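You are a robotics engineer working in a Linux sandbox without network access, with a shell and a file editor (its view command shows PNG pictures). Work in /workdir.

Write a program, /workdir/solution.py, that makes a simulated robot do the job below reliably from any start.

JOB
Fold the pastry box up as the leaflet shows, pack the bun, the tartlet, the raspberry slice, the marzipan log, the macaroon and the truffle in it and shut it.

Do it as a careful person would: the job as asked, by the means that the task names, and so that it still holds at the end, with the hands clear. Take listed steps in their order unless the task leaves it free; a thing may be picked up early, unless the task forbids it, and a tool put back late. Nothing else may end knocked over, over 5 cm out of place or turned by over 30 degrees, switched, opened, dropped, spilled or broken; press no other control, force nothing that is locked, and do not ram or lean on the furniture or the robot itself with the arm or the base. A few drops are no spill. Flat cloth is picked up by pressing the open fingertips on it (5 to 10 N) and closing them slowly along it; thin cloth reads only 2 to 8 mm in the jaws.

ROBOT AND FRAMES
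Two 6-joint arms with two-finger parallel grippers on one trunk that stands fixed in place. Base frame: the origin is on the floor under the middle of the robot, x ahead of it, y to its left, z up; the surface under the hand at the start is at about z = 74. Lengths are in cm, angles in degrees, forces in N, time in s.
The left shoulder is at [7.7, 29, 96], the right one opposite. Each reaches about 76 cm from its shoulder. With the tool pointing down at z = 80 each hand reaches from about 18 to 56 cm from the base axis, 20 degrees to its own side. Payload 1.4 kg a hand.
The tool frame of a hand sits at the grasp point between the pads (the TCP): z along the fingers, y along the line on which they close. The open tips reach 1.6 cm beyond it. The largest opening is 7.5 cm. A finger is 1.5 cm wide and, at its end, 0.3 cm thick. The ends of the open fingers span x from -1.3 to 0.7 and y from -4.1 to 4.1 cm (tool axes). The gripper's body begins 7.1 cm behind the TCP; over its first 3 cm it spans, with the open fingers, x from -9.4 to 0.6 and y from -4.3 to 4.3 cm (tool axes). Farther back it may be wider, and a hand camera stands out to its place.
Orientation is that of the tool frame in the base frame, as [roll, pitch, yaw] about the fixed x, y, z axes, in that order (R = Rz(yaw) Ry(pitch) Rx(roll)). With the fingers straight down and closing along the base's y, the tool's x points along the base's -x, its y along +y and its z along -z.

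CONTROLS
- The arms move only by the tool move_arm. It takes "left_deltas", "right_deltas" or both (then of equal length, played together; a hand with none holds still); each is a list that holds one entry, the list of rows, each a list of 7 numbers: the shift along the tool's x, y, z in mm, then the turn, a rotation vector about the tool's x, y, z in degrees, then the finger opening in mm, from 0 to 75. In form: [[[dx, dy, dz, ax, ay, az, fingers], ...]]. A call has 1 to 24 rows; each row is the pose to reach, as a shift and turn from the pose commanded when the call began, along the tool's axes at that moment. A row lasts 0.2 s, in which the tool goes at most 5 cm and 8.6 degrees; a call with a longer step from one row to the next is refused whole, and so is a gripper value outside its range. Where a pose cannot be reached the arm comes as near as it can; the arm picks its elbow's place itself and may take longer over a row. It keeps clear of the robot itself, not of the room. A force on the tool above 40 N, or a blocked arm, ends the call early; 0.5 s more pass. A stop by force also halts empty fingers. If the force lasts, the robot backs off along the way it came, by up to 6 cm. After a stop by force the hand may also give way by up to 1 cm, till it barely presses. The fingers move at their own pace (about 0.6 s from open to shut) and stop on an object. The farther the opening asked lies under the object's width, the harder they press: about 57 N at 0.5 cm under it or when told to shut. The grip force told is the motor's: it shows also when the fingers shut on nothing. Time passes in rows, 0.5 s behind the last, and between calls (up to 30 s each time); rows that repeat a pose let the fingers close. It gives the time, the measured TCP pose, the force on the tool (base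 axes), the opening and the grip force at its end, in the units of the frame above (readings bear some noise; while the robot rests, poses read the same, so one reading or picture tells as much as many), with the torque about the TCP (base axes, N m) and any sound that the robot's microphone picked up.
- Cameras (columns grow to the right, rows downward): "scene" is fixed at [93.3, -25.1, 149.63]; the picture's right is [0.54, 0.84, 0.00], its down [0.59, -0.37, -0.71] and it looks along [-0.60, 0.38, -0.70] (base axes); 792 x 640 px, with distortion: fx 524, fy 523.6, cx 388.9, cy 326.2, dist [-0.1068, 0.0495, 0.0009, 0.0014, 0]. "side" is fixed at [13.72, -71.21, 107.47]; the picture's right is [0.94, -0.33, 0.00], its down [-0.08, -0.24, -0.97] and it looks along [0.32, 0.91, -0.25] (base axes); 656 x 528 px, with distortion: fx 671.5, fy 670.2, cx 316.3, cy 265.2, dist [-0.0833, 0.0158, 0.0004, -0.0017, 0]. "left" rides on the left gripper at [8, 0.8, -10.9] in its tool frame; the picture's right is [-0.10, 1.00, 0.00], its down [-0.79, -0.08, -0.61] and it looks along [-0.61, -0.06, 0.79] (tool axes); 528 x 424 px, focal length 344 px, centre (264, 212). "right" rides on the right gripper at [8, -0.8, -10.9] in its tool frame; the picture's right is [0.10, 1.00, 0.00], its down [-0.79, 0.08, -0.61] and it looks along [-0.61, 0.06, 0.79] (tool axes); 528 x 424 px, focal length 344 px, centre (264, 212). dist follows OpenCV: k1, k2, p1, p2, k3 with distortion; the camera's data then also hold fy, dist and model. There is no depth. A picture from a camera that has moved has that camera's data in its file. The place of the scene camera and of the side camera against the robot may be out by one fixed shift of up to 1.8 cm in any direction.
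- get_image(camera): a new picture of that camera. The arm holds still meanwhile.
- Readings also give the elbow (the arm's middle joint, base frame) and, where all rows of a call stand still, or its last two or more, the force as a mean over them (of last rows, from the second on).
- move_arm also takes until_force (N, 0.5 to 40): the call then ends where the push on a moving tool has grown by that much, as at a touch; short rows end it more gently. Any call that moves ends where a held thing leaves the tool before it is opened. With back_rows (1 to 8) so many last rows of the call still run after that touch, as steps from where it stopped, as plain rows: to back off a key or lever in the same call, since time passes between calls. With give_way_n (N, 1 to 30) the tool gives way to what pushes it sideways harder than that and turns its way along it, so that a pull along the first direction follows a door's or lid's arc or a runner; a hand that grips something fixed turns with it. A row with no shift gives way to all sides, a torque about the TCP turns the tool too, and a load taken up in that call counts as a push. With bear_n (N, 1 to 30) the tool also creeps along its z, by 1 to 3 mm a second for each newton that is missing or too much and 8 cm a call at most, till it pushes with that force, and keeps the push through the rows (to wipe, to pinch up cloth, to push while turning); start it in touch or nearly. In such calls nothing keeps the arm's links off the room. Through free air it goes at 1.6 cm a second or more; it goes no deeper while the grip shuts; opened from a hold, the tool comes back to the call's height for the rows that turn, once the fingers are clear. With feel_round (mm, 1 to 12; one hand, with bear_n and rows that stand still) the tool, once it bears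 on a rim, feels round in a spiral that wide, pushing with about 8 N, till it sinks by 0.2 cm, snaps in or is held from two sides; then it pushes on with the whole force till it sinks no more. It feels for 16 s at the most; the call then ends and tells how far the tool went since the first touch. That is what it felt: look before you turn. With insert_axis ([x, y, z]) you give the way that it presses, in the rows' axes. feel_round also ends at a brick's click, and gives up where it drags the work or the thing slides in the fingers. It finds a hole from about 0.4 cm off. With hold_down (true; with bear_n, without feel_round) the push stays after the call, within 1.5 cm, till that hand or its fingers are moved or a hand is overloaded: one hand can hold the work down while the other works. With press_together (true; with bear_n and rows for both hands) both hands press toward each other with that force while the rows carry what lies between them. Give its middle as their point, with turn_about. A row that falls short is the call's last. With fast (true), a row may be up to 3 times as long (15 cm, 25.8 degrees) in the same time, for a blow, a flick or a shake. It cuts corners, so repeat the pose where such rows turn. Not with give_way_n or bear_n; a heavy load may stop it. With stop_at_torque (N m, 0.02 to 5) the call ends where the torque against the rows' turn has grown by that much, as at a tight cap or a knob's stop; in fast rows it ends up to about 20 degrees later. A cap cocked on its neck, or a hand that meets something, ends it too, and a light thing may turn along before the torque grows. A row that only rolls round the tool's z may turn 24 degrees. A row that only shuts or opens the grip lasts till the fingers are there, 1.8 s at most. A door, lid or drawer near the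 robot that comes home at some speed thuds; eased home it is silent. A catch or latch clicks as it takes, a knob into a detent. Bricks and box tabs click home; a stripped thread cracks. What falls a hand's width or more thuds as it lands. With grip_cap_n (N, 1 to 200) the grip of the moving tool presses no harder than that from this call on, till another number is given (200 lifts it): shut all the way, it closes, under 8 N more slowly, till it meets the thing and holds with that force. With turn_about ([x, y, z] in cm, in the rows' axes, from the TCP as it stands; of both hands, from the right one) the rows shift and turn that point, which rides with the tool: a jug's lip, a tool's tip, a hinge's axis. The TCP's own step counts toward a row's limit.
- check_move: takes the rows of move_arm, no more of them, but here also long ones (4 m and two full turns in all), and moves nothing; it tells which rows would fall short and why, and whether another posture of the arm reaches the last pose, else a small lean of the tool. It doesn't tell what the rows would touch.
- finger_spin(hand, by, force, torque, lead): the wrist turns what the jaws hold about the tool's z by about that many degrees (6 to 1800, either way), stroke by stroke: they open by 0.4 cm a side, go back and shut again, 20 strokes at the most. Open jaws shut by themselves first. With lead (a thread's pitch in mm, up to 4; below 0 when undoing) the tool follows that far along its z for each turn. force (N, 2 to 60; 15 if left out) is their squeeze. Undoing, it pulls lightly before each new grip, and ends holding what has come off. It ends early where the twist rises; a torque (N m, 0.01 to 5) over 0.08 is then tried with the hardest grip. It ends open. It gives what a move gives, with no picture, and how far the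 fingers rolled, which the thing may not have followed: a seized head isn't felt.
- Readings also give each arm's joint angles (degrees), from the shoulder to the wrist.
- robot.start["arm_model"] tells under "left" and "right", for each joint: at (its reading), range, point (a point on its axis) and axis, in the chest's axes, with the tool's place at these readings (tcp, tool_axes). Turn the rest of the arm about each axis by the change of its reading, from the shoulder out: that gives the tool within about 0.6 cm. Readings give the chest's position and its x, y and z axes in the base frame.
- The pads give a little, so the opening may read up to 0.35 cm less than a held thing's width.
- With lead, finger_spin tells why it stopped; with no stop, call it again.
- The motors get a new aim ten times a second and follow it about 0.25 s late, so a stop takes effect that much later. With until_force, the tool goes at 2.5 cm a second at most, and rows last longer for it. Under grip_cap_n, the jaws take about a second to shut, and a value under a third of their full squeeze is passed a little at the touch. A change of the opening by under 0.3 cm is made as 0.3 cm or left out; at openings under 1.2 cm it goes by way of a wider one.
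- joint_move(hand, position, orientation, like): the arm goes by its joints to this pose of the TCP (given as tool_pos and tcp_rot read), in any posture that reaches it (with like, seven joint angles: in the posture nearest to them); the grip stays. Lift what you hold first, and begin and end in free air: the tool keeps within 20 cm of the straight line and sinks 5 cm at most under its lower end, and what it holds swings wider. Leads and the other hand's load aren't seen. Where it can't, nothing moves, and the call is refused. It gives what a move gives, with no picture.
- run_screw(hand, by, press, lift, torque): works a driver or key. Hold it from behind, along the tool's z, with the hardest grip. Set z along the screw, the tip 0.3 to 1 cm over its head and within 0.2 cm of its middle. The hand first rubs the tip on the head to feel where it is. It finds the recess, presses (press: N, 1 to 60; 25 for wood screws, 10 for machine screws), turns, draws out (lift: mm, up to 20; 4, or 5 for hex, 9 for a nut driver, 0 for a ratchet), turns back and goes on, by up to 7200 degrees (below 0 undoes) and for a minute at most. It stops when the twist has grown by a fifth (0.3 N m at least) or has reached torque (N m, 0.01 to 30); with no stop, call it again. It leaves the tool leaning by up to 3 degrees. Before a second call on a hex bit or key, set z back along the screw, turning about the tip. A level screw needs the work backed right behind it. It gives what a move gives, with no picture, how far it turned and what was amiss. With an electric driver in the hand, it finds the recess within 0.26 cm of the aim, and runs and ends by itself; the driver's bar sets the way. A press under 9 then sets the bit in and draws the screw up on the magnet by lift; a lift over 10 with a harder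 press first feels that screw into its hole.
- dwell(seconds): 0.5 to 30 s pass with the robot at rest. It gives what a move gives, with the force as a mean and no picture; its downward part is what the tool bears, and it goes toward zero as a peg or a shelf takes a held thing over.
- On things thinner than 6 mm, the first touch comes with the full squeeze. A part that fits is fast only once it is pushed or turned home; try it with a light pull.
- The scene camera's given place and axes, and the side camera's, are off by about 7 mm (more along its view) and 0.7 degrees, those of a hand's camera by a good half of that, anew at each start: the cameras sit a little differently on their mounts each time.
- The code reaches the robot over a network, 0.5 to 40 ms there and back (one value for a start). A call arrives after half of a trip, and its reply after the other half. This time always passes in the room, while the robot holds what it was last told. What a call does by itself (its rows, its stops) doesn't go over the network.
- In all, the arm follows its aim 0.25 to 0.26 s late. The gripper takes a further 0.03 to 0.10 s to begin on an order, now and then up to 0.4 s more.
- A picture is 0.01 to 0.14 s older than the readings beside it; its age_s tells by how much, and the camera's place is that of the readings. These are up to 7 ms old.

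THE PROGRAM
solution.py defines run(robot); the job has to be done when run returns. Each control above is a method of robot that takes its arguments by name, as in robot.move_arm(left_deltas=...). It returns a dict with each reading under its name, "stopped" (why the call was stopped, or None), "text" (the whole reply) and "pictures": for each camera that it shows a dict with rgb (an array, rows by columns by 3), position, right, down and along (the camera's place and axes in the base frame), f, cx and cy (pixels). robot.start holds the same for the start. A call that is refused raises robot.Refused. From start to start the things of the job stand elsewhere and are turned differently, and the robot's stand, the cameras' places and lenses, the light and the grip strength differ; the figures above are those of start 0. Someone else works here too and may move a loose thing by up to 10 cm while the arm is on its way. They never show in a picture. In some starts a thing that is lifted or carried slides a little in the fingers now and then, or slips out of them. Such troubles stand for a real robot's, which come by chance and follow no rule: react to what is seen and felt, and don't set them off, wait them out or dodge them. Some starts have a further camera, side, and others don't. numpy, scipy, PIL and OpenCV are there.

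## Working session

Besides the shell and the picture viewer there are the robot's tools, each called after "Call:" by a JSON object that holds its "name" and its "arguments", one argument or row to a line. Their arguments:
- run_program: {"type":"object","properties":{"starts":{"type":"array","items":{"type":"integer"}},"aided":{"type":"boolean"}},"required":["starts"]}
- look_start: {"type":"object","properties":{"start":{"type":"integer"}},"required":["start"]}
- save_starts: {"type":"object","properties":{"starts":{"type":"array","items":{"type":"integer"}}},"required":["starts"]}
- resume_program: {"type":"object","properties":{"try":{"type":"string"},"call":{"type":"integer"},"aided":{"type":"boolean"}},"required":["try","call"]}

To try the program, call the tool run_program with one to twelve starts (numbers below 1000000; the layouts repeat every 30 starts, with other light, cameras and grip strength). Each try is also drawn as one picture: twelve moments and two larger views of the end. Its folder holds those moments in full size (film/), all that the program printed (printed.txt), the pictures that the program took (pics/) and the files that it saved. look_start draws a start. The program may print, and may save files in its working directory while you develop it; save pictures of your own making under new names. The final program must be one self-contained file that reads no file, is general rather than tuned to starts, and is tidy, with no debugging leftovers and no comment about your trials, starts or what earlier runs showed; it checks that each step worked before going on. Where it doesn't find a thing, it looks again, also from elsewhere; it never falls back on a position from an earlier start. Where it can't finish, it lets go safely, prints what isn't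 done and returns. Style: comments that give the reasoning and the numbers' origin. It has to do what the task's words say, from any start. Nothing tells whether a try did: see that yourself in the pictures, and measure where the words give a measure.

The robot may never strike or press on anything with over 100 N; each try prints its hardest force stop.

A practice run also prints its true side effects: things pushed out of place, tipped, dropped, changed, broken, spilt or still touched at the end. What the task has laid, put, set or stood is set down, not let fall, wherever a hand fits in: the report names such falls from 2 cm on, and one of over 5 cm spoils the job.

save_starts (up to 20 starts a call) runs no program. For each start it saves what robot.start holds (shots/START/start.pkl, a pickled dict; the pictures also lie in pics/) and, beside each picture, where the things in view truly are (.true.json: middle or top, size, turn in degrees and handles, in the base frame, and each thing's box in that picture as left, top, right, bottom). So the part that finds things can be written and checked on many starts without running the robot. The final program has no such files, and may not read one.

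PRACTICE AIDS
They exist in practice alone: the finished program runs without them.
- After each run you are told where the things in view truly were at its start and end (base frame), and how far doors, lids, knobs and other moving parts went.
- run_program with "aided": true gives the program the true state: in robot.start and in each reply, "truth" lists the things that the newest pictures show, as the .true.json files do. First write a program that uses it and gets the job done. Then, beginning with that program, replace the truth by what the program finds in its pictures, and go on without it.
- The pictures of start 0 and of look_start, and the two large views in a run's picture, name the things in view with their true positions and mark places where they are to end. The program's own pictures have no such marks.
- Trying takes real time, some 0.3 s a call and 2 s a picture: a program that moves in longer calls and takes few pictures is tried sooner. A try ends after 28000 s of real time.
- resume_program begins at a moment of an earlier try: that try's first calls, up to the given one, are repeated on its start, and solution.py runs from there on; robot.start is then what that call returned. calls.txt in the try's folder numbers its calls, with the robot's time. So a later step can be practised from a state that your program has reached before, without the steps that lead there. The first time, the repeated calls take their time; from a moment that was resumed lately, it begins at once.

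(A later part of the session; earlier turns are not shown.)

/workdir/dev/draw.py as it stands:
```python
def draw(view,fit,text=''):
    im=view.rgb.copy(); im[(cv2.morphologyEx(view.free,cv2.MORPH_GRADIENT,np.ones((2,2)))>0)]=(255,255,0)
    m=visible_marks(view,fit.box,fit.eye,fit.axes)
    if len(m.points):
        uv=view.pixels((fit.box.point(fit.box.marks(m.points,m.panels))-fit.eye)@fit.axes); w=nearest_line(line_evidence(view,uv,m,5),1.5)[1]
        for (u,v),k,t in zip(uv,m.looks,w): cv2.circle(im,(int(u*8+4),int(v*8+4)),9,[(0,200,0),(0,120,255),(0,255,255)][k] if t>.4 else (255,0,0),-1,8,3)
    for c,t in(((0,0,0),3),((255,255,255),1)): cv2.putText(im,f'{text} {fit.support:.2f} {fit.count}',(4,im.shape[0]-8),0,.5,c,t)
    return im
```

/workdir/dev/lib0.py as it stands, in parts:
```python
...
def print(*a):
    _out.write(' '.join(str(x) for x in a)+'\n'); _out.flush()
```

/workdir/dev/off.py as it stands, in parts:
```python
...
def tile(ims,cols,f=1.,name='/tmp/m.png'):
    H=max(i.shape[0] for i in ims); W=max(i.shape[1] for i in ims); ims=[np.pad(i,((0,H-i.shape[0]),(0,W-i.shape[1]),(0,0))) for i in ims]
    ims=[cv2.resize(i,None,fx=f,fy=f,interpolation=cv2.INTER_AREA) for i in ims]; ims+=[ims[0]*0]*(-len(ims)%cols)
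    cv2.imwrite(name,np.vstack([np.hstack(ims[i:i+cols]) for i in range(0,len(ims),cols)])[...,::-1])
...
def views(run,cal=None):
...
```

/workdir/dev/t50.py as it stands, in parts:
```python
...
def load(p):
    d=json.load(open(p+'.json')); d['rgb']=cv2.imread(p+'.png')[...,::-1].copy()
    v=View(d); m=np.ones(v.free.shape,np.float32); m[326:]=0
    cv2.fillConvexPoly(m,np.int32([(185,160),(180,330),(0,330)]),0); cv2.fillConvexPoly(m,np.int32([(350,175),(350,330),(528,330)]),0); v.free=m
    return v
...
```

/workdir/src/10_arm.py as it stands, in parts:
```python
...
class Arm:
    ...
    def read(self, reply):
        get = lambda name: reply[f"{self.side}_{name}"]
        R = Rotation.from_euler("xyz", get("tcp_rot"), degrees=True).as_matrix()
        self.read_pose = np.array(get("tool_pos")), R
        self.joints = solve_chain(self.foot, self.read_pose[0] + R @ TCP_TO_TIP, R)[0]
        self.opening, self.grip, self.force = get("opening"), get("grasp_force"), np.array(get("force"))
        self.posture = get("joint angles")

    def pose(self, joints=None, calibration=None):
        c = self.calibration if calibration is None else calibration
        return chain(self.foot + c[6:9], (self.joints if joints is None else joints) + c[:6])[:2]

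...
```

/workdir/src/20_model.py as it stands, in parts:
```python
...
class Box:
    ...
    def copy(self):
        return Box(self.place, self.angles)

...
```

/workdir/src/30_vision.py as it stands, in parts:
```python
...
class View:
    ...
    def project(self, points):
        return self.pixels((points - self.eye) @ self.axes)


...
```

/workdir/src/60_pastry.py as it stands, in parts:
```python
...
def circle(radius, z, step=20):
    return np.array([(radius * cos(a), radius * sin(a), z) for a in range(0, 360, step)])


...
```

```bash
cd /workdir; for d in runs/10[7-9]_*; do echo $d; grep -E -A6 '^##|^!!' $d/out.txt | grep -v '^>>'; done
```

```text
runs/107_start3006
## bun lean 22 lev 74.8 shift -0.38 | 0.0:0.33/0.1/0 -0.4:-0.07/0.1/1 -0.8:-0.41/0.1/1 -1.2:-0.74/0.1/2 -1.6:-0.76/0.1/3 -2.0:-0.78/0.1/6 -1.0:-0.70/0.1/0 -0.4:-0.67/0.0/-1 0.0:-0.50/-0.1/-1 0.4:-0.09/-0.1/-0
## rasp lean 22 lev 74.8 shift 0.06 | 0.0:0.41/0.2/1 -0.4:-0.02/0.2/0 -0.8:-0.37/0.2/0 -1.2:-0.72/0.1/2 -1.6:-0.73/0.1/2 -2.0:-0.71/0.2/5 -1.0:-0.70/0.1/2 -0.4:-0.66/0.1/-2 0.0:-0.47/-0.1/-2 0.4:-0.10/-0.1/-0
## maca lean 34 lev 74.8 shift -0.44 | 0.0:0.31/0.1/1 -0.4:-0.14/0.1/2 -0.8:-0.49/0.1/2 -1.2:-0.73/0.2/2 -1.6:-0.75/0.3/3 -2.0:-0.76/0.4/4 -1.0:-0.71/0.4/1 -0.4:-0.69/0.3/-2 0.0:-0.53/-0.0/-2 0.4:-0.09/-0.0/0
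## truf lean 34 lev 74.8 shift -2.19 | 0.0:0.18/0.2/1 -0.4:-0.28/0.2/-0 -0.8:-0.65/0.2/1 -1.2:-0.78/0.2/1 -1.6:-0.83/0.4/4 -2.0:-0.84/0.6/6 -1.0:-0.79/0.6/1 -0.4:-0.70/0.2/-2 0.0:-0.44/-0.0/-0 0.4:-0.06/-0.1/-1
END 636 1520.3
runs/108_start3012
## bun lean 22 lev 74.8 shift -0.07 | 0.0:0.20/0.0/1 -0.4:-0.14/-0.0/2 -0.8:-0.16/0.0/6 -1.2:-0.20/0.0/11 -1.6:-0.24/0.0/15 -2.0:-0.25/0.0/20 -1.0:-0.20/0.1/8 -0.4:-0.16/0.1/3 0.0:-0.11/0.1/-1 0.4:0.13/-0.1/-1
## rasp lean 22 lev 74.8 shift 0.21 | 0.0:0.32/0.1/1 -0.4:-0.04/0.0/3 -0.8:-0.06/0.1/4 -1.2:-0.09/0.0/7 -1.6:-0.11/0.1/11 -2.0:-0.13/0.1/13 -1.0:-0.08/0.1/6 -0.4:-0.04/0.1/2 0.0:-0.02/0.0/0 0.4:0.14/-0.1/-1
## maca lean 34 lev 74.8 shift -0.16 | 0.0:0.27/0.2/-0 -0.4:-0.06/0.2/1 -0.8:-0.07/0.3/3 -1.2:-0.10/0.4/6 -1.6:-0.13/0.7/8 -2.0:-0.15/0.9/9 -1.0:-0.11/0.9/4 -0.4:-0.07/0.9/0 0.0:-0.04/0.4/-2 0.4:0.15/0.1/-1
## truf lean 34 lev 74.8 shift -0.00 | 0.0:0.13/0.1/1 -0.4:0.02/0.2/2 -0.8:-0.04/0.3/7 -1.2:-0.06/0.6/8 -1.6:-0.08/0.8/10 -2.0:-0.10/1.4/13 -1.0:-0.03/1.4/3 -0.4:0.03/1.1/-1 0.0:0.05/0.6/-0 0.4:0.16/0.1/-2
END 801 1914.9
runs/109_start2014
## bun lean 34 lev 74.8 shift -0.14 | 0.0:0.37/-0.0/1 -0.4:-0.11/-0.1/1 -0.8:-0.49/0.0/1 -1.2:-0.62/0.1/2 -1.6:-0.66/0.3/3 -2.0:-0.66/0.4/3 -1.0:-0.61/0.4/1 -0.4:-0.56/0.3/-0 0.0:-0.53/0.1/-0 0.4:-0.29/-0.1/-2
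## rasp lean 22 lev 74.8 shift 0.33 | 0.0:0.50/0.1/1 -0.4:-0.04/0.1/1 -0.8:-0.41/0.1/0 -1.2:-0.48/0.1/2 -1.6:-0.52/0.1/2 -2.0:-0.52/0.1/5 -1.0:-0.46/0.1/2 -0.4:-0.43/0.1/0 0.0:-0.38/-0.0/-0 0.4:-0.16/-0.1/-1
## maca lean 34 lev 74.8 shift -0.11 | 0.0:0.25/0.1/1 -0.4:-0.17/0.1/1 -0.8:-0.37/0.2/2 -1.2:-0.40/0.3/3 -1.6:-0.43/0.5/6 -2.0:-0.46/0.8/8 -1.0:-0.40/0.8/2 -0.4:-0.32/0.6/-3 0.0:-0.32/0.0/-1 0.4:0.07/-0.1/-2
## truf lean 34 lev 74.8 shift -0.35 | 0.0:0.31/0.2/1 -0.4:-0.09/0.2/1 -0.8:-0.51/0.2/-1 -1.2:-0.57/0.4/4 -1.6:-0.60/0.6/7 -2.0:-0.60/0.9/8 -1.0:-0.53/0.9/-0 -0.4:-0.45/0.2/-2 0.0:-0.25/-0.1/-2 0.4:0.16/-0.1/-1
END 789 1842.6
```

```bash
cd /workdir; sed -n 1,75p src/30_vision.py; cat > dev/t72.py <<'EOF'
exec(open('/workdir/dev/off.py').read())
ims=[]
for run in ('106_start3017','107_start3006','108_start3012','109_start2014'):
    k=0
    for n,c,v,tb,arm in views(run):
        if c=='right' and arm.opening>7.3:
            k+=1
            if k!=2: continue
            tip,R=arm.pose(); im=v.picture['rgb'].copy(); print(run,n,arm.opening,{a:v.picture[a] for a in v.picture if a in('f','cx','cy','fy','dist')},arm.calibration.round(2))
            for s in (-1,1):
                P=np.array([(.7,0,0),(-.6,0,0),(.7,.3,0),(-.6,.3,0)]); P[:,1]=s*(P[:,1]+arm.opening/2)
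                uv=v.project(tip+P@R.T); u0,v0=(uv.mean(0)-[35,25]).astype(int)
                crop=cv2.resize(im[v0:v0+70,u0:u0+70],None,fx=6,fy=6,interpolation=cv2.INTER_CUBIC)
                for p,col in zip(uv,[(255,0,0),(0,255,0),(255,128,0),(0,200,255)]): cv2.circle(crop,tuple(((p-[u0,v0]+.5)*6).astype(int)),3,col,-1)
                ims.append(crop)
tile(ims,4)
EOF
python dev/t72.py
```

```text
# ---------------------------------------------------------------------------------- seeing the box

OUTLINE, FAINT, BUSY = range(3)      # how a mark shows: card against table, a crease, card on card
BLURS = 7, 5, 3.5, 2.5, 2, 1.5, 1.5  # how far, in pixels, a mark feels for its line in each round of a fit
FAR_BLURS = (20, 20, 14, 14, 10, 10) + BLURS
Marks = namedtuple("Marks", "points panels normals looks scale")
# A fit holds the first camera with what is known of its pose, the standard errors of the place and
# the loose creases, the marks found and sought on each panel, and the share found of all sought.
Fit = namedtuple("Fit", "box eye axes information doubt found support count")


def sample(image, pixels):
    pixels = pixels.astype(np.float32)
    return cv2.remap(image, pixels[..., 0], pixels[..., 1], cv2.INTER_LINEAR, borderValue=0)


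class View:
    """A picture with its camera, and the maps that things are found by."""

    def __init__(self, picture, arm=None, others=(), mount=None):
        """`arm` carries the camera, `others` may be in its way, and `mount` is a fixed camera's true pose."""
        self.picture, self.rgb = picture, picture["rgb"]
        if arm:
            (self.eye, self.axes), self.joints, self.tip = arm.camera(), arm.joints, arm.pose()[0]
        else:
            # The given axes are rounded, so the nearest true turn stands in for them.
            u, _, vt = np.linalg.svd(np.array([picture[k] for k in ("right", "down", "along")], float).T)
            self.eye, self.axes = mount or (np.array(picture["position"], float), u @ vt)
        self.free = self.clear_of_arms(arm, others)
        image = self.rgb.astype(np.float32) + 4
        smooth = cv2.GaussianBlur(image, (0, 0), 0.9)
        # The cameras deepen dark colours, each by its own amount; adding some grey evens that out.
        red, green, blue = np.moveaxis(np.log(smooth + 26), -1, 0)
        self.colours = np.dstack([(red + green + blue) / 3, red - green, green - blue])
        # log(red / blue) ignores light and shade; card stands about 0.27 above the table in it.
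        self.tan = np.log(smooth[..., 0] / smooth[..., 2])
        self.light = np.log(cv2.GaussianBlur(image.mean(2), (0, 0), 0.6))
        # The flutes in a cut edge show as dark dashes, which make the picture busy there.
        slopes = cv2.Sobel(self.light, -1, 1, 0) ** 2 + cv2.Sobel(self.light, -1, 0, 1) ** 2
        self.busy = np.sqrt(cv2.GaussianBlur(slopes, (0, 0), 1.3)) / 8

    def clear_of_arms(self, rider, others):
        """1 where no part of the robot is in the way.  A hand's body fills the last quarter of its own picture."""
        mask = np.zeros(self.rgb.shape[:2], np.uint8)
        parts = TRUNK + [part for arm in others for part in arm.parts()]
        if rider:
            mask[int(0.77 * len(mask)):] = 1
            parts += rider.parts()[:2]
        for part in parts:
            part = part[(part - self.eye) @ self.axes[:, 2] > 2]
            if len(part) > 2:
                cv2.fillConvexPoly(mask, cv2.convexHull(np.int32(self.project(part))), 1)
        return 1 - cv2.dilate(mask, np.ones((17, 17), np.uint8)).astype(np.float32)

    def pixels(self, Q):
        """Pixels of points given in the camera's own axes."""
        depth, p = np.maximum(Q[..., 2], 1e-3), self.picture
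        x, y = Q[..., 0] / depth, Q[..., 1] / depth
        if "dist" in p:
            k1, k2, p1, p2, k3 = p["dist"]
            r2 = np.minimum(x * x + y * y, 1.3)           # the polynomial holds only within the picture
            gain = 1 + r2 * (k1 + r2 * (k2 + r2 * k3))
            x, y = x * gain + 2 * p1 * x * y + p2 * (r2 + 2 * x * x), y * gain + p1 * (r2 + 2 * y * y) + 2 * p2 * x * y
        return np.stack([p["f"] * x + p["cx"] - 0.5, p.get("fy", p["f"]) * y + p["cy"] - 0.5], -1)

    def project(self, points):
        return self.pixels((points - self.eye) @ self.axes)


def flat_marks(box):
    return np.array([abs(box.angles[name]) < 12 for name in NAMES])[MARK_PANEL]


def outline_of(box, eye):
    """The marks, the way off each across the line of sight, and whether the mark is part of the outline:
106_start3017 665 7.48 {'f': 344.1, 'cx': 264.0, 'cy': 212.0} [-0.46  0.05  0.39 -0.12 -0.9   3.33  0.67  0.81 -0.37 -0.5   0.44  0.47 -0.5  -0.32 -0.12]
107_start3006 568 7.49 {'f': 344.1, 'cx': 264.0, 'cy': 212.0} [-0.7   0.02  0.32 -1.14 -1.17 -0.29 -1.64  1.03 -0.43 -0.31 -0.11  0.42  0.1   0.08  0.03]
108_start3012 726 7.5 {'f': 344.1, 'cx': 264.0, 'cy': 212.0} [-0.54 -0.01  0.52 -0.52 -1.61  1.73 -1.05  0.63  0.15  0.54 -0.29 -0.18 -0.34 -0.33  0.04]
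109_start2014 714 7.5 {'f': 344.1, 'cx': 264.0, 'cy': 212.0} [-0.15  0.66  0.26  1.15 -3.7   7.18 -1.4  -0.12 -0.21 -0.13  0.11  0.16  0.16  0.11 -0.09]
```

View /tmp/m.png

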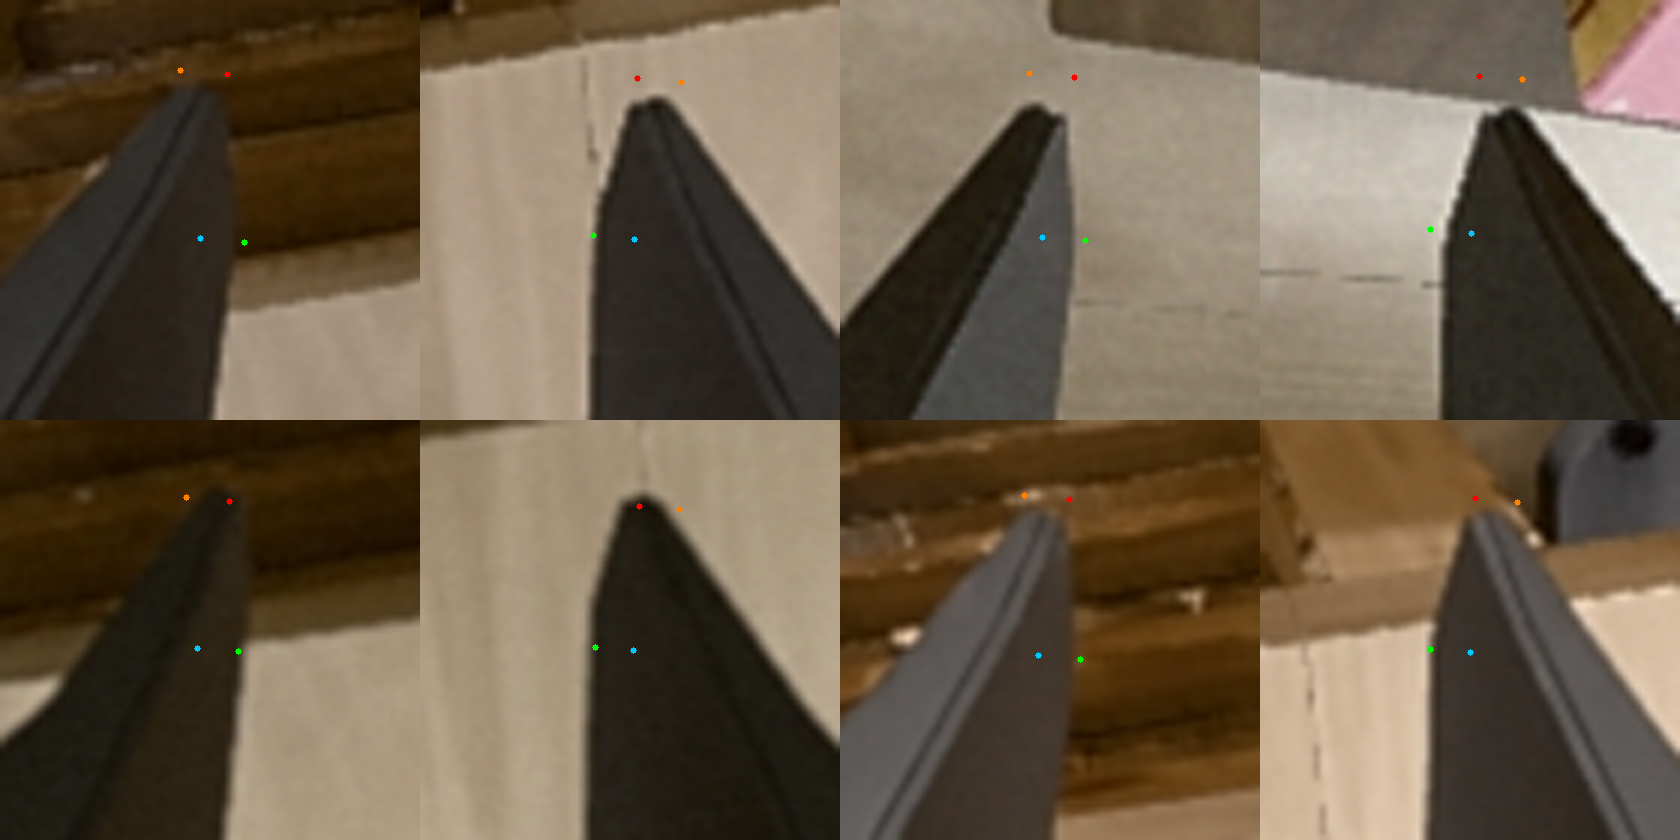

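```bash
cd /workdir; cat > /tmp/t.py <<'EOF'
import pickle,glob
for run in ('097_start2018','098_start2018'):
  for d in glob.glob(f'/workdir/runs/{run}*'):
    L=pickle.load(open(d+'/log.pkl','rb'))
    for n,nm,kw,rep,st,T in L:
        if nm=='move_arm' and 'right_deltas' in kw and n<730:
            o=[round(r[6]/10,2) for r in kw['right_deltas'][0]]
            if rep['right_opening']<3.3 and rep['right_opening']>1: print(d[-13:-10],n,kw.get('grip_cap_n',''),o[0],o[-1],len(o),'->',rep['right_opening'],rep['right_grasp_force'],'z',T['raspberry slice']['centre'][2],(rep['stopped'] or '')[:50])
EOF
python /tmp/t.py; ls runs | grep -E '^09[78]'; grep -n "FREE_GRIP" src/*.py | head -3
```

```text
097 656 2 0.0 0.0 1 -> 2.94 1.3 z 75.7 
097 658 2 0.0 0.0 1 -> 2.67 5.1 z 75.7 
097 659  2.57 2.57 3 -> 2.67 5.3 z 75.7 
097 660  2.57 2.57 17 -> 2.67 4.3 z 77.2 
097 661  2.57 2.57 16 -> 2.67 4.8 z 77.2 
097 662  2.57 2.57 2 -> 2.67 4.4 z 75.8 
097 664 2 0.0 0.0 1 -> 2.9 2.2 z 75.7 
097 665  2.8 2.8 3 -> 2.9 1.6 z 75.7 
097 666  2.8 2.8 17 -> 2.9 1.8 z 77.3 
097 667  2.8 2.8 16 -> 2.9 1.6 z 77.2 
097 668  2.8 2.8 2 -> 2.9 2.0 z 75.8 
097 670 2 0.0 0.0 1 -> 2.74 6.3 z 75.7 
097 671  2.54 2.54 3 -> 2.71 4.0 z 75.7 
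097 672  2.54 2.54 17 -> 2.71 4.2 z 77.3 
097 673  2.54 2.54 16 -> 2.71 4.1 z 77.2 
097 674  2.54 2.54 2 -> 2.71 4.0 z 75.7 
097 676 3.5 0.0 0.0 1 -> 2.64 5.9 z 75.7 
097 677  2.54 2.54 3 -> 2.64 5.3 z 75.7 
097 678  2.54 2.54 17 -> 2.64 5.3 z 77.3 
097 679  2.54 2.54 16 -> 2.64 5.6 z 77.3 
097 680  2.54 2.54 2 -> 2.64 5.2 z 75.8 
097 682 3.5 0.0 0.0 1 -> 2.97 2.2 z 75.7 
097 683  2.87 2.87 3 -> 2.94 2.9 z 75.7 stopped in row 1 (right hand): the held thing left
097 684  2.87 2.87 17 -> 2.9 1.7 z 77.3 
097 685  2.87 2.87 16 -> 2.9 1.5 z 77.3 
097 686  2.87 2.87 2 -> 2.9 2.0 z 75.8 
097 688 3.5 0.0 0.0 1 -> 2.61 5.6 z 75.7 
097 689  2.56 2.56 3 -> 2.61 6.0 z 75.7 
097 690  2.56 2.56 17 -> 2.61 6.0 z 77.2 
097 691  2.56 2.56 16 -> 2.61 6.1 z 77.2 
097 692  2.56 2.56 2 -> 2.61 5.5 z 75.7 
097 694 2 2.75 2.75 1 -> 2.94 1.0 z 75.7 
097 695  2.75 2.75 3 -> 2.94 1.2 z 75.7 
097 696  2.75 2.75 17 -> 2.94 1.7 z 77.2 
097 697  2.75 2.75 16 -> 2.94 1.8 z 77.3 
097 698  2.75 2.75 2 -> 2.94 1.5 z 75.8 
097 700 3.5 2.75 2.75 1 -> 2.67 4.2 z 75.7 stopped in row 1 (right hand): the held thing left
097 701 3.5 2.75 2.75 1 -> 2.67 4.9 z 75.7 
097 702  2.75 2.75 3 -> 2.67 5.2 z 75.7 
097 703  2.75 2.75 17 -> 2.67 4.7 z 77.1 
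097 704  2.75 2.75 16 -> 2.67 4.2 z 77.2 
097 705  2.75 2.75 2 -> 2.67 4.7 z 75.7 
097 707 3.5 2.85 2.85 1 -> 2.61 5.2 z 75.7 stopped in row 1 (right hand): the held thing left
097 708 3.5 2.85 2.85 1 -> 2.9 2.0 z 75.7 
097 709  2.85 2.85 3 -> 2.9 1.9 z 75.7 
097 710  2.85 2.85 17 -> 2.9 2.0 z 77.3 
097 711  2.85 2.85 16 -> 2.9 2.3 z 77.2 
097 712  2.85 2.85 2 -> 2.9 2.1 z 75.7 
097 714 200 2.85 2.85 1 -> 2.74 3.9 z 75.7 stopped in row 1 (right hand): the held thing left
097 715 200 2.85 2.85 1 -> 2.74 3.4 z 75.7 
097 716  2.85 2.85 3 -> 2.74 3.6 z 75.7 
097 717  2.85 2.85 17 -> 2.74 4.0 z 77.3 
097 718  2.85 2.85 16 -> 2.74 4.0 z 77.4 
097 719  2.85 2.85 2 -> 2.74 3.4 z 75.8 
097 721 3.5 2.75 2.75 1 -> 2.64 5.0 z 75.7 stopped in row 1 (right hand): the held thing left
097 722 3.5 2.75 2.75 1 -> 2.67 5.0 z 75.7 
097 723  2.75 2.75 3 -> 2.67 5.2 z 75.7 
097 724  2.75 2.75 17 -> 2.64 4.7 z 77.3 
097 725  2.75 2.75 16 -> 2.64 5.4 z 77.1 
097 726  2.75 2.75 2 -> 2.64 5.3 z 75.7 
097_start2018
098_start2012
098_start2014
098_start2018
098_start2019
098_start2026
098_start2027
098_start2028
098_start2030
098_start2032
098_start2033
098_start2036
098_start2039
src/55_fold.py:5:FREE_GRIP = 200                  # the cap that lifts the cap
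src/55_fold.py:100:                  hinge.step(-inside, 2.5, 10, 7.5, -1), hinge.step(-inside, 7, 0, 7.5, -1)], grip_cap_n=FREE_GRIP)
src/55_fold.py:374:        job.act(arm, [at(-9, 1.9, 0, 2.4)] * 3 + [at(-9, 7, 0, 2.4), at(-7.6, 7, 36, 0)], 0.4, grip_cap_n=FREE_GRIP)
```

```bash
cd /workdir; cat > /tmp/t.py <<'EOF'
import pickle,sys
for r in pickle.load(open('/tmp/grips.pkl','rb')):
    if r['name'][:3] in sys.argv[1:] and r['run'][:3] in('099','101'):
        print(r['run'][-4:],r['p'],'%.2f/%.1f |'%(r['o'],r['g']),' '.join('%.2f/%.0f%s'%(a,b,'!' if c else '') for a,b,c,t,z in r['seq'] if a<r['o']+.3))
EOF
python /tmp/t.py ras; echo; python /tmp/t.py tar | head -30;echo; python /tmp/t.py mar; sed -n '/^7[34][0-9] /p;/^75[0-9] /p' runs/100_start3004/calls.txt | tr '\n' ';'
```

```text
2012 731 2.61/5.7 | 2.61/5 2.61/6 0.00/29
2014 803 2.69/5.3 | 2.69/4 2.69/4 2.69/4 0.00/40
2018 695 2.81/10.3 | 2.67/5 2.67/5 0.00/37
2019 726 2.69/4.2 | 2.69/5 2.69/5 2.69/5 0.00/35
2026 741 2.85/2.4 | 2.85/2 2.85/2 2.85/2 0.00/0
2028 759 2.75/3.9 | 2.75/3 2.75/4 2.75/3 2.75/3 0.00/39
2030 893 2.59/5.9 | 2.59/6 2.59/6 2.59/7 2.59/6 0.00/33
2032 746 2.70/4.5 | 2.70/4 2.70/4 2.70/4 2.70/4 2.70/4 2.70/4
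2032 777 2.70/6.0 | 2.66/4 2.66/5 2.66/5 2.66/4 0.00/0
2033 681 2.72/7.0 | 2.67/4 2.67/5 0.00/0
2036 740 2.94/1.5 | 2.94/2 2.94/2 2.94/3 0.00/1
2039 735 2.68/4.3 | 2.72/4 2.72/5 0.00/0
3004 696 2.92/1.0 | 2.92/2 2.92/1 2.92/2 2.92/2 0.00/26
3006 662 2.92/1.2 | 2.92/1 2.92/2 2.92/1 2.96/2
3012 777 2.60/5.8 | 2.60/6 2.60/6 2.60/6 0.00/0
3017 805 2.81/4.7 | 2.76/3 2.76/3 2.76/3 0.00/0
3019 761 2.76/7.9 | 2.69/4 2.69/4 0.00/33
3027 808 2.86/6.3 | 2.70/5 2.70/4 2.70/4 2.70/4 2.70/4

2012 713 4.76/3.9 | 4.76/4 4.76/4 4.76/4 4.76/4 0.00/0
2014 757 4.76/3.8 | 1.82/0! 0.03/0 0.03/0 0.03/0
2014 773 0.00/36.8 | 
2014 785 4.73/3.9 | 4.73/4 4.73/4 4.73/4 0.00/42
2018 666 4.79/3.8 | 4.79/4 4.79/3 0.00/0
2019 700 4.80/4.6 | 4.80/5 4.80/4 0.00/42
2026 724 4.79/4.8 | 4.79/5 4.79/5 0.00/0
2028 739 4.85/2.3 | 4.85/2 4.85/2 4.85/2 4.85/2 0.00/21
2030 876 4.78/4.2 | 4.78/4 4.78/4 0.00/0
2032 725 4.82/2.2 | 4.82/2 4.82/2 4.82/2 4.82/2
2033 665 4.72/4.5 | 4.72/5 4.72/5 0.10/0
2036 722 4.77/3.8 | 4.77/4 4.77/4 4.77/4 0.00/37
2039 715 4.72/4.6 | 4.72/4 4.72/5 4.72/5 0.00/24
3004 678 4.85/1.9 | 4.85/2 4.85/3 4.85/2 4.85/2 0.00/42
3006 641 4.76/2.9 | 4.76/4 4.76/4 4.76/3 4.76/4
3012 757 4.84/2.8 | 4.84/3 4.84/3 0.00/46
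3017 786 4.84/2.1 | 4.84/2 4.84/2 4.84/2 0.00/42
3019 741 4.83/2.0 | 4.83/2 4.83/2 4.83/2 0.00/24
3027 779 4.77/3.9 | 4.77/4 4.77/4 4.77/4 0.00/0

2012 748 2.46/6.5 | 2.46/6 2.46/6 2.46/6 0.00/0
2014 824 2.49/4.6 | 2.49/4 2.49/4 0.00/37
2018 712 2.51/3.2 | 2.51/3 2.51/2 2.51/3 2.51/3 0.07/0
2019 744 2.46/5.1 | 2.46/5 2.46/5 2.46/5 2.46/5 0.00/43
2026 759 2.47/4.8 | 2.47/5 2.47/5 0.00/35
2028 777 2.48/3.8 | 2.48/4 2.48/4 2.48/4 2.48/4 0.00/0
2030 913 2.51/3.2 | 2.51/3 2.51/3 2.51/3 2.51/3 2.51/3
2032 796 2.52/2.5 | 2.52/2 2.52/2 2.52/2 2.52/2 2.52/2 2.52/2
2033 698 2.53/2.1 | 2.53/3 2.53/2 2.53/3 2.53/2
2036 758 2.45/5.7 | 2.45/6 2.45/6 0.00/0
2039 752 2.52/1.7 | 2.52/2 2.52/2 2.52/3 2.52/2 0.00/26
3004 715 2.44/6.7 | 2.44/6 2.48/5 0.00/43
3006 682 2.50/4.2 | 2.50/4 2.50/5 2.50/4 0.00/38
3012 794 2.54/3.4 | 0.74/0! 0.00/0 0.00/0 0.00/0
3012 808 2.51/4.9 | 2.51/6 2.51/5 2.51/5 0.00/0
3017 823 2.46/5.4 | 2.46/5 2.46/5 2.46/5 2.46/6 0.00/0
3019 779 2.45/6.1 | 2.45/6 2.45/6 2.45/6 0.00/42
3027 829 2.53/3.3 | 2.53/3 2.53/2 2.53/3 2.53/3 2.53/3
730 1755.9 s move_arm;731 1755.9 s get_image;732 1758.6 s move_arm;733 1758.6 s get_image;734 1762.7 s move_arm;735 1764.0 s move_arm;736 1764.0 s get_image;737 1765.3 s move_arm;738 1766.6 s move_arm;739 1767.7 s move_arm;740 1770.0 s move_arm;741 1771.6 s move_arm;742 1775.0 s move_arm;743 1778.1 s move_arm;744 1779.6 s move_arm;745 1780.3 s joint_move;746 1784.6 s move_arm;747 1784.6 s get_image;748 1789.9 s move_arm;749 1789.9 s get_image;750 1791.2 s move_arm;751 1792.5 s move_arm;752 1793.6 s move_arm;753 1796.3 s move_arm;754 1799.3 s move_arm;755 1800.6 s move_arm;756 1802.5 s move_arm;757 1802.5 s get_image;758 1804.4 s move_arm;759 1805.9 s move_arm;
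```

```bash
cd /workdir; ls; cat src/65_pack.py
```

```text
cals
dev
looks
out.txt
pics
runs
shots
solution.py
src
start0
# ----------------------------------------------------------------------------------------- packing

# A pastry weighs about 0.35 N and dents from 7 N on.  Fingers that find themselves well under their cap
# close by 0.3 cm more, which adds 2 N on the soft bun but 5 N or more on the others: hence their low cap.
BUN_GRIP, GENTLE_GRIP = 3.5, 2
EMPTY = 1                        # fingers that read less than this hold no pastry
HOVER = 4.7                      # from here the camera sees a pastry whole, ahead of the fingers
OVER_BOARD, OVER_WALL = 4.3, 6.3  # how high a pastry's foot is carried: 1.3 cm over the others, and over the rim


def grip_step(place, heading, lean, opening, up=0):
    """The fingertips just over a pastry's foot; friction keeps them 0.3 cm higher.  The hand leans outward,
    which adds to its reach and lifts the fingers' slanted edge clear of the walls."""
    R = turn(UP, heading) @ turn(Y, -lean) @ DOWN
    return Step(place[:3] + (0.75 + up) * UP + R @ [0.15, 0, 0.45], R, opening)


def clearance(arm, step, points):
    """How far the points stay from the wedge of the fingers and from the camera."""
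    local = (points - step.tip) @ step.R
    x, y, z = local.T
    wedge = np.max([z, x - 0.7, (1.28 * z - 0.6 - x) / 1.62, -9.4 - x,
                    (abs(y) + 0.36 * z - step.opening / 2 - 0.3) / 1.06, abs(y) - 5], 0)
    return min(wedge.min(), np.linalg.norm(local - arm.camera_place, axis=1).min() - 3)


def slot_of(name):
    return np.array([*PASTRIES[name].slot, HALF_CARD, 90])


def put_need(arm, box, name):
    """The headings and leans in which a hand has room to let go of a pastry in its slot.  The wedge
    is drawn a little large, and a light touch only nudges the box."""
    earlier = list(PASTRIES)[:list(PASTRIES).index(name)]
    points = np.concatenate([box.marks()] + [points_of(other, slot_of(other)) for other in earlier])
    ways = {(90 + off, lean): grip_step(slot_of(name), 90 + off, lean, PASTRIES[name].width + 0.5)
            for off in ((0, -10, 10) if name in LONG else (0, -12, 12, -24, 24)) for lean in (28, 34, 22, 38, 16, 10)}
    room = {way: clearance(arm, step, points) for way, step in ways.items()}
    return Need(arm, {way: [step, hovering(step)]
                      for way, step in ways.items() if room[way] > min(max(room.values()), 0.1) - 0.5})


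def pack_needs(job):
    """The back row is the hardest to reach."""
    return [put_need(job.right, job.box, name) for name, pastry in PASTRIES.items() if pastry.slot[1] > 0]


def choose_grip(job, name, place):
    """How well a pastry can be had (below 0 it can't), and the headings and leans to take it and to put
    it in.  It swivels in the soft grip as it lands, so the two leans may differ; and closing fingers
    turn a long one straight, so they may be set a little askew."""
    arm, box = job.right, job.box
    points = np.concatenate([box.point(box.marks())]
                            + [points_of(*item) for item in job.pastries.items() if item[0] != name])
    ease = lambda *steps: min(min(arm.margin(step.tip, step.R) for step in steps) / 4, 1)
    puts = {way: ease(*map(box.step, steps)) - abs(way[0] - 90) / 200 - abs(way[1] - 26) / 300
            for way, steps in put_need(arm, box, name).ways.items()}
    headings = grid((place[3], place[3] + 180), range(-24, 25, 8)) if name in LONG else grid(range(0, 360, 10), [0])
    options = []
    for heading, askew in headings:
        for lean in range(-26, 43, 4):
            step, hover = (grip_step(place, heading + askew, lean, PASTRIES[name].width + 2.2, up) for up in (0, HOVER))
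            worth = ease(step, hover)
            if worth > -1:
                spin = arm.joints_for(step.tip, step.R)[0][5]
                worth = min(worth, clearance(arm, step, points) + 0.4) - abs(askew) / 80 - abs(spin) / 2000
                put = max(puts, key=lambda way: puts[way] - abs(way[1] - lean) / 90)
                options.append((worth + puts[put] - abs(put[1] - lean) / 90, worth, (heading + askew, lean), put))
    return max(options)[1:] if options else (-1, None, None)


def close_up(job, name, place):
    """Where the right hand's camera sees a pastry that is expected at this place, or None."""
    view = job.view(job.right)
    options = candidates(view, name, spots_in_view(view, place, 2.5, job.box), job.box)
    sure, _, found = max(options, key=lambda option: option[0], default=(0, name, place))
    return at_level(view, found, place[2]) if sure > 0.7 * SURE else None


def pick_up(job, name, way):
    """A last picture from just over the pastry takes out what the calibration leaves.  Gives its place."""
    arm, width, place = job.right, PASTRIES[name].width, job.pastries[name]
    hover, ahead = grip_step(place, *way, 7.5, HOVER), turn(UP, way[0])[:, 0]
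    job.travel(arm, hover, job.height(), grip_cap_n=FREE_GRIP)
    job.settle(arm, hover)
    found = close_up(job, name, place)
    if found is None or abs(sin(found[3] - place[3])) > 0.5:
        job.doubt(hover.tip, f"the {name} seems to have been moved")
        found = place
    # The view is slanted, so along it an error in the hand's height shows as a shift: half of that is believed.
    shift = found[:3] - place[:3]
    shift -= np.clip(shift @ ahead / 2, -0.6, 0.6) * ahead
    place = np.r_[place[:3] + shift + job.shortfall * (ahead - 0.6 * UP), found[3]]
    at = lambda opening, up=0: grip_step(place, *way, opening, up)
    wide = min(width + 2.2 + (5.4 * abs(sin(way[0] - place[3])) if name in LONG else 0), 7.5)
    job.move(arm, [at(wide, HOVER), at(wide, 2.5)], 0.4)
    job.settle(arm, at(wide, 2.5))
    job.move(arm, [at(wide)], 0.2)
    job.move(arm, [at(0)], grip_cap_n=BUN_GRIP if name == "bun" else GENTLE_GRIP)
    if width - 1.7 < arm.opening < width + 0.9:           # the pads and the pastry give by up to 1.1 cm
        return place
    # Fingers that miss the middle of a round pastry squeeze it out the other way, which tells where to aim next.
    job.move(arm, [at(wide)] * 4 + [at(wide, HOVER), hover], 0.3)
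    after = close_up(job, name, found)
    pushed = 0 if after is None else (after - found)[:3] @ ahead
    if abs(pushed) > 0.7:
        job.shortfall = np.clip(job.shortfall + 0.7 * np.sign(pushed), -0.7, 1.4)
    raise Trouble(f"the fingers missed the {name}")


def held_opening(arm, name):
    """The opening to ask for with a pastry in the fingers.  The slice would yield to one step of 0.3 cm
    after another, so it is left less than half a step, which the gripper doesn't make."""
    return max(arm.opening - 0.14, 0) if name == "raspberry slice" else 0


def emptied(job):
    """Whether the pastry has slipped out.  Empty fingers read up to 2 N, so under 3 N they are shut to tell."""
    if job.right.grip < 3:
        job.move(job.right, [Step(*job.right.pose(), 0)] * 7)
    return job.right.opening < EMPTY


def carry(job, name, place, way):
    """To over the place, no higher than need be."""
    arm, goal, steps = job.right, grip_step(place, *way, held_opening(job.right, name)), []
    (tip, R), end = arm.pose(), arm.joints_for(goal.tip, goal.R)[0]
    count = int(max(abs(end - arm.joints).max() / 4, np.linalg.norm(goal.tip - tip) / 2)) + 1
    for share in np.linspace(0, 1, count + 1):
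        p, R = arm.pose(arm.joints + share * (end - arm.joints))
        near = abs((p - job.box.origin) @ job.box.R)[:2].max() < 14      # half the box, half a pastry, a step and a cm
        steps.append(Step(np.r_[p[:2], TABLE + 0.4 + (OVER_WALL if near else OVER_BOARD)], R, goal.opening))
    over = goal._replace(tip=np.r_[goal.tip[:2], steps[-1].tip[2]])
    job.move(arm, steps + [over] * 2, 0.6, carrying=True)
    job.settle(arm, over)
    if emptied(job):
        raise Trouble("the pastry has slipped out")


def set_down(job, name, place, way):
    """Shutting the fingers again over it tells whether it has stayed down."""
    arm, at = job.right, lambda opening, up: grip_step(place, *way, opening, up)
    for spare in (0.5, 1.2, 2):
        held, wide = held_opening(arm, name), max(PASTRIES[name].width, arm.opening) + spare
        job.move(arm, [at(held, 1.7), at(held, -0.1)], 0.25, carrying=True)
        job.move(arm, [at(wide, -0.1)] * 4)
        job.move(arm, [at(wide, 2.5), at(wide, OVER_WALL)], 0.25)
        job.move(arm, [at(0, OVER_WALL)])
        if arm.opening < EMPTY:
            break
    job.pastries[name] = place
```

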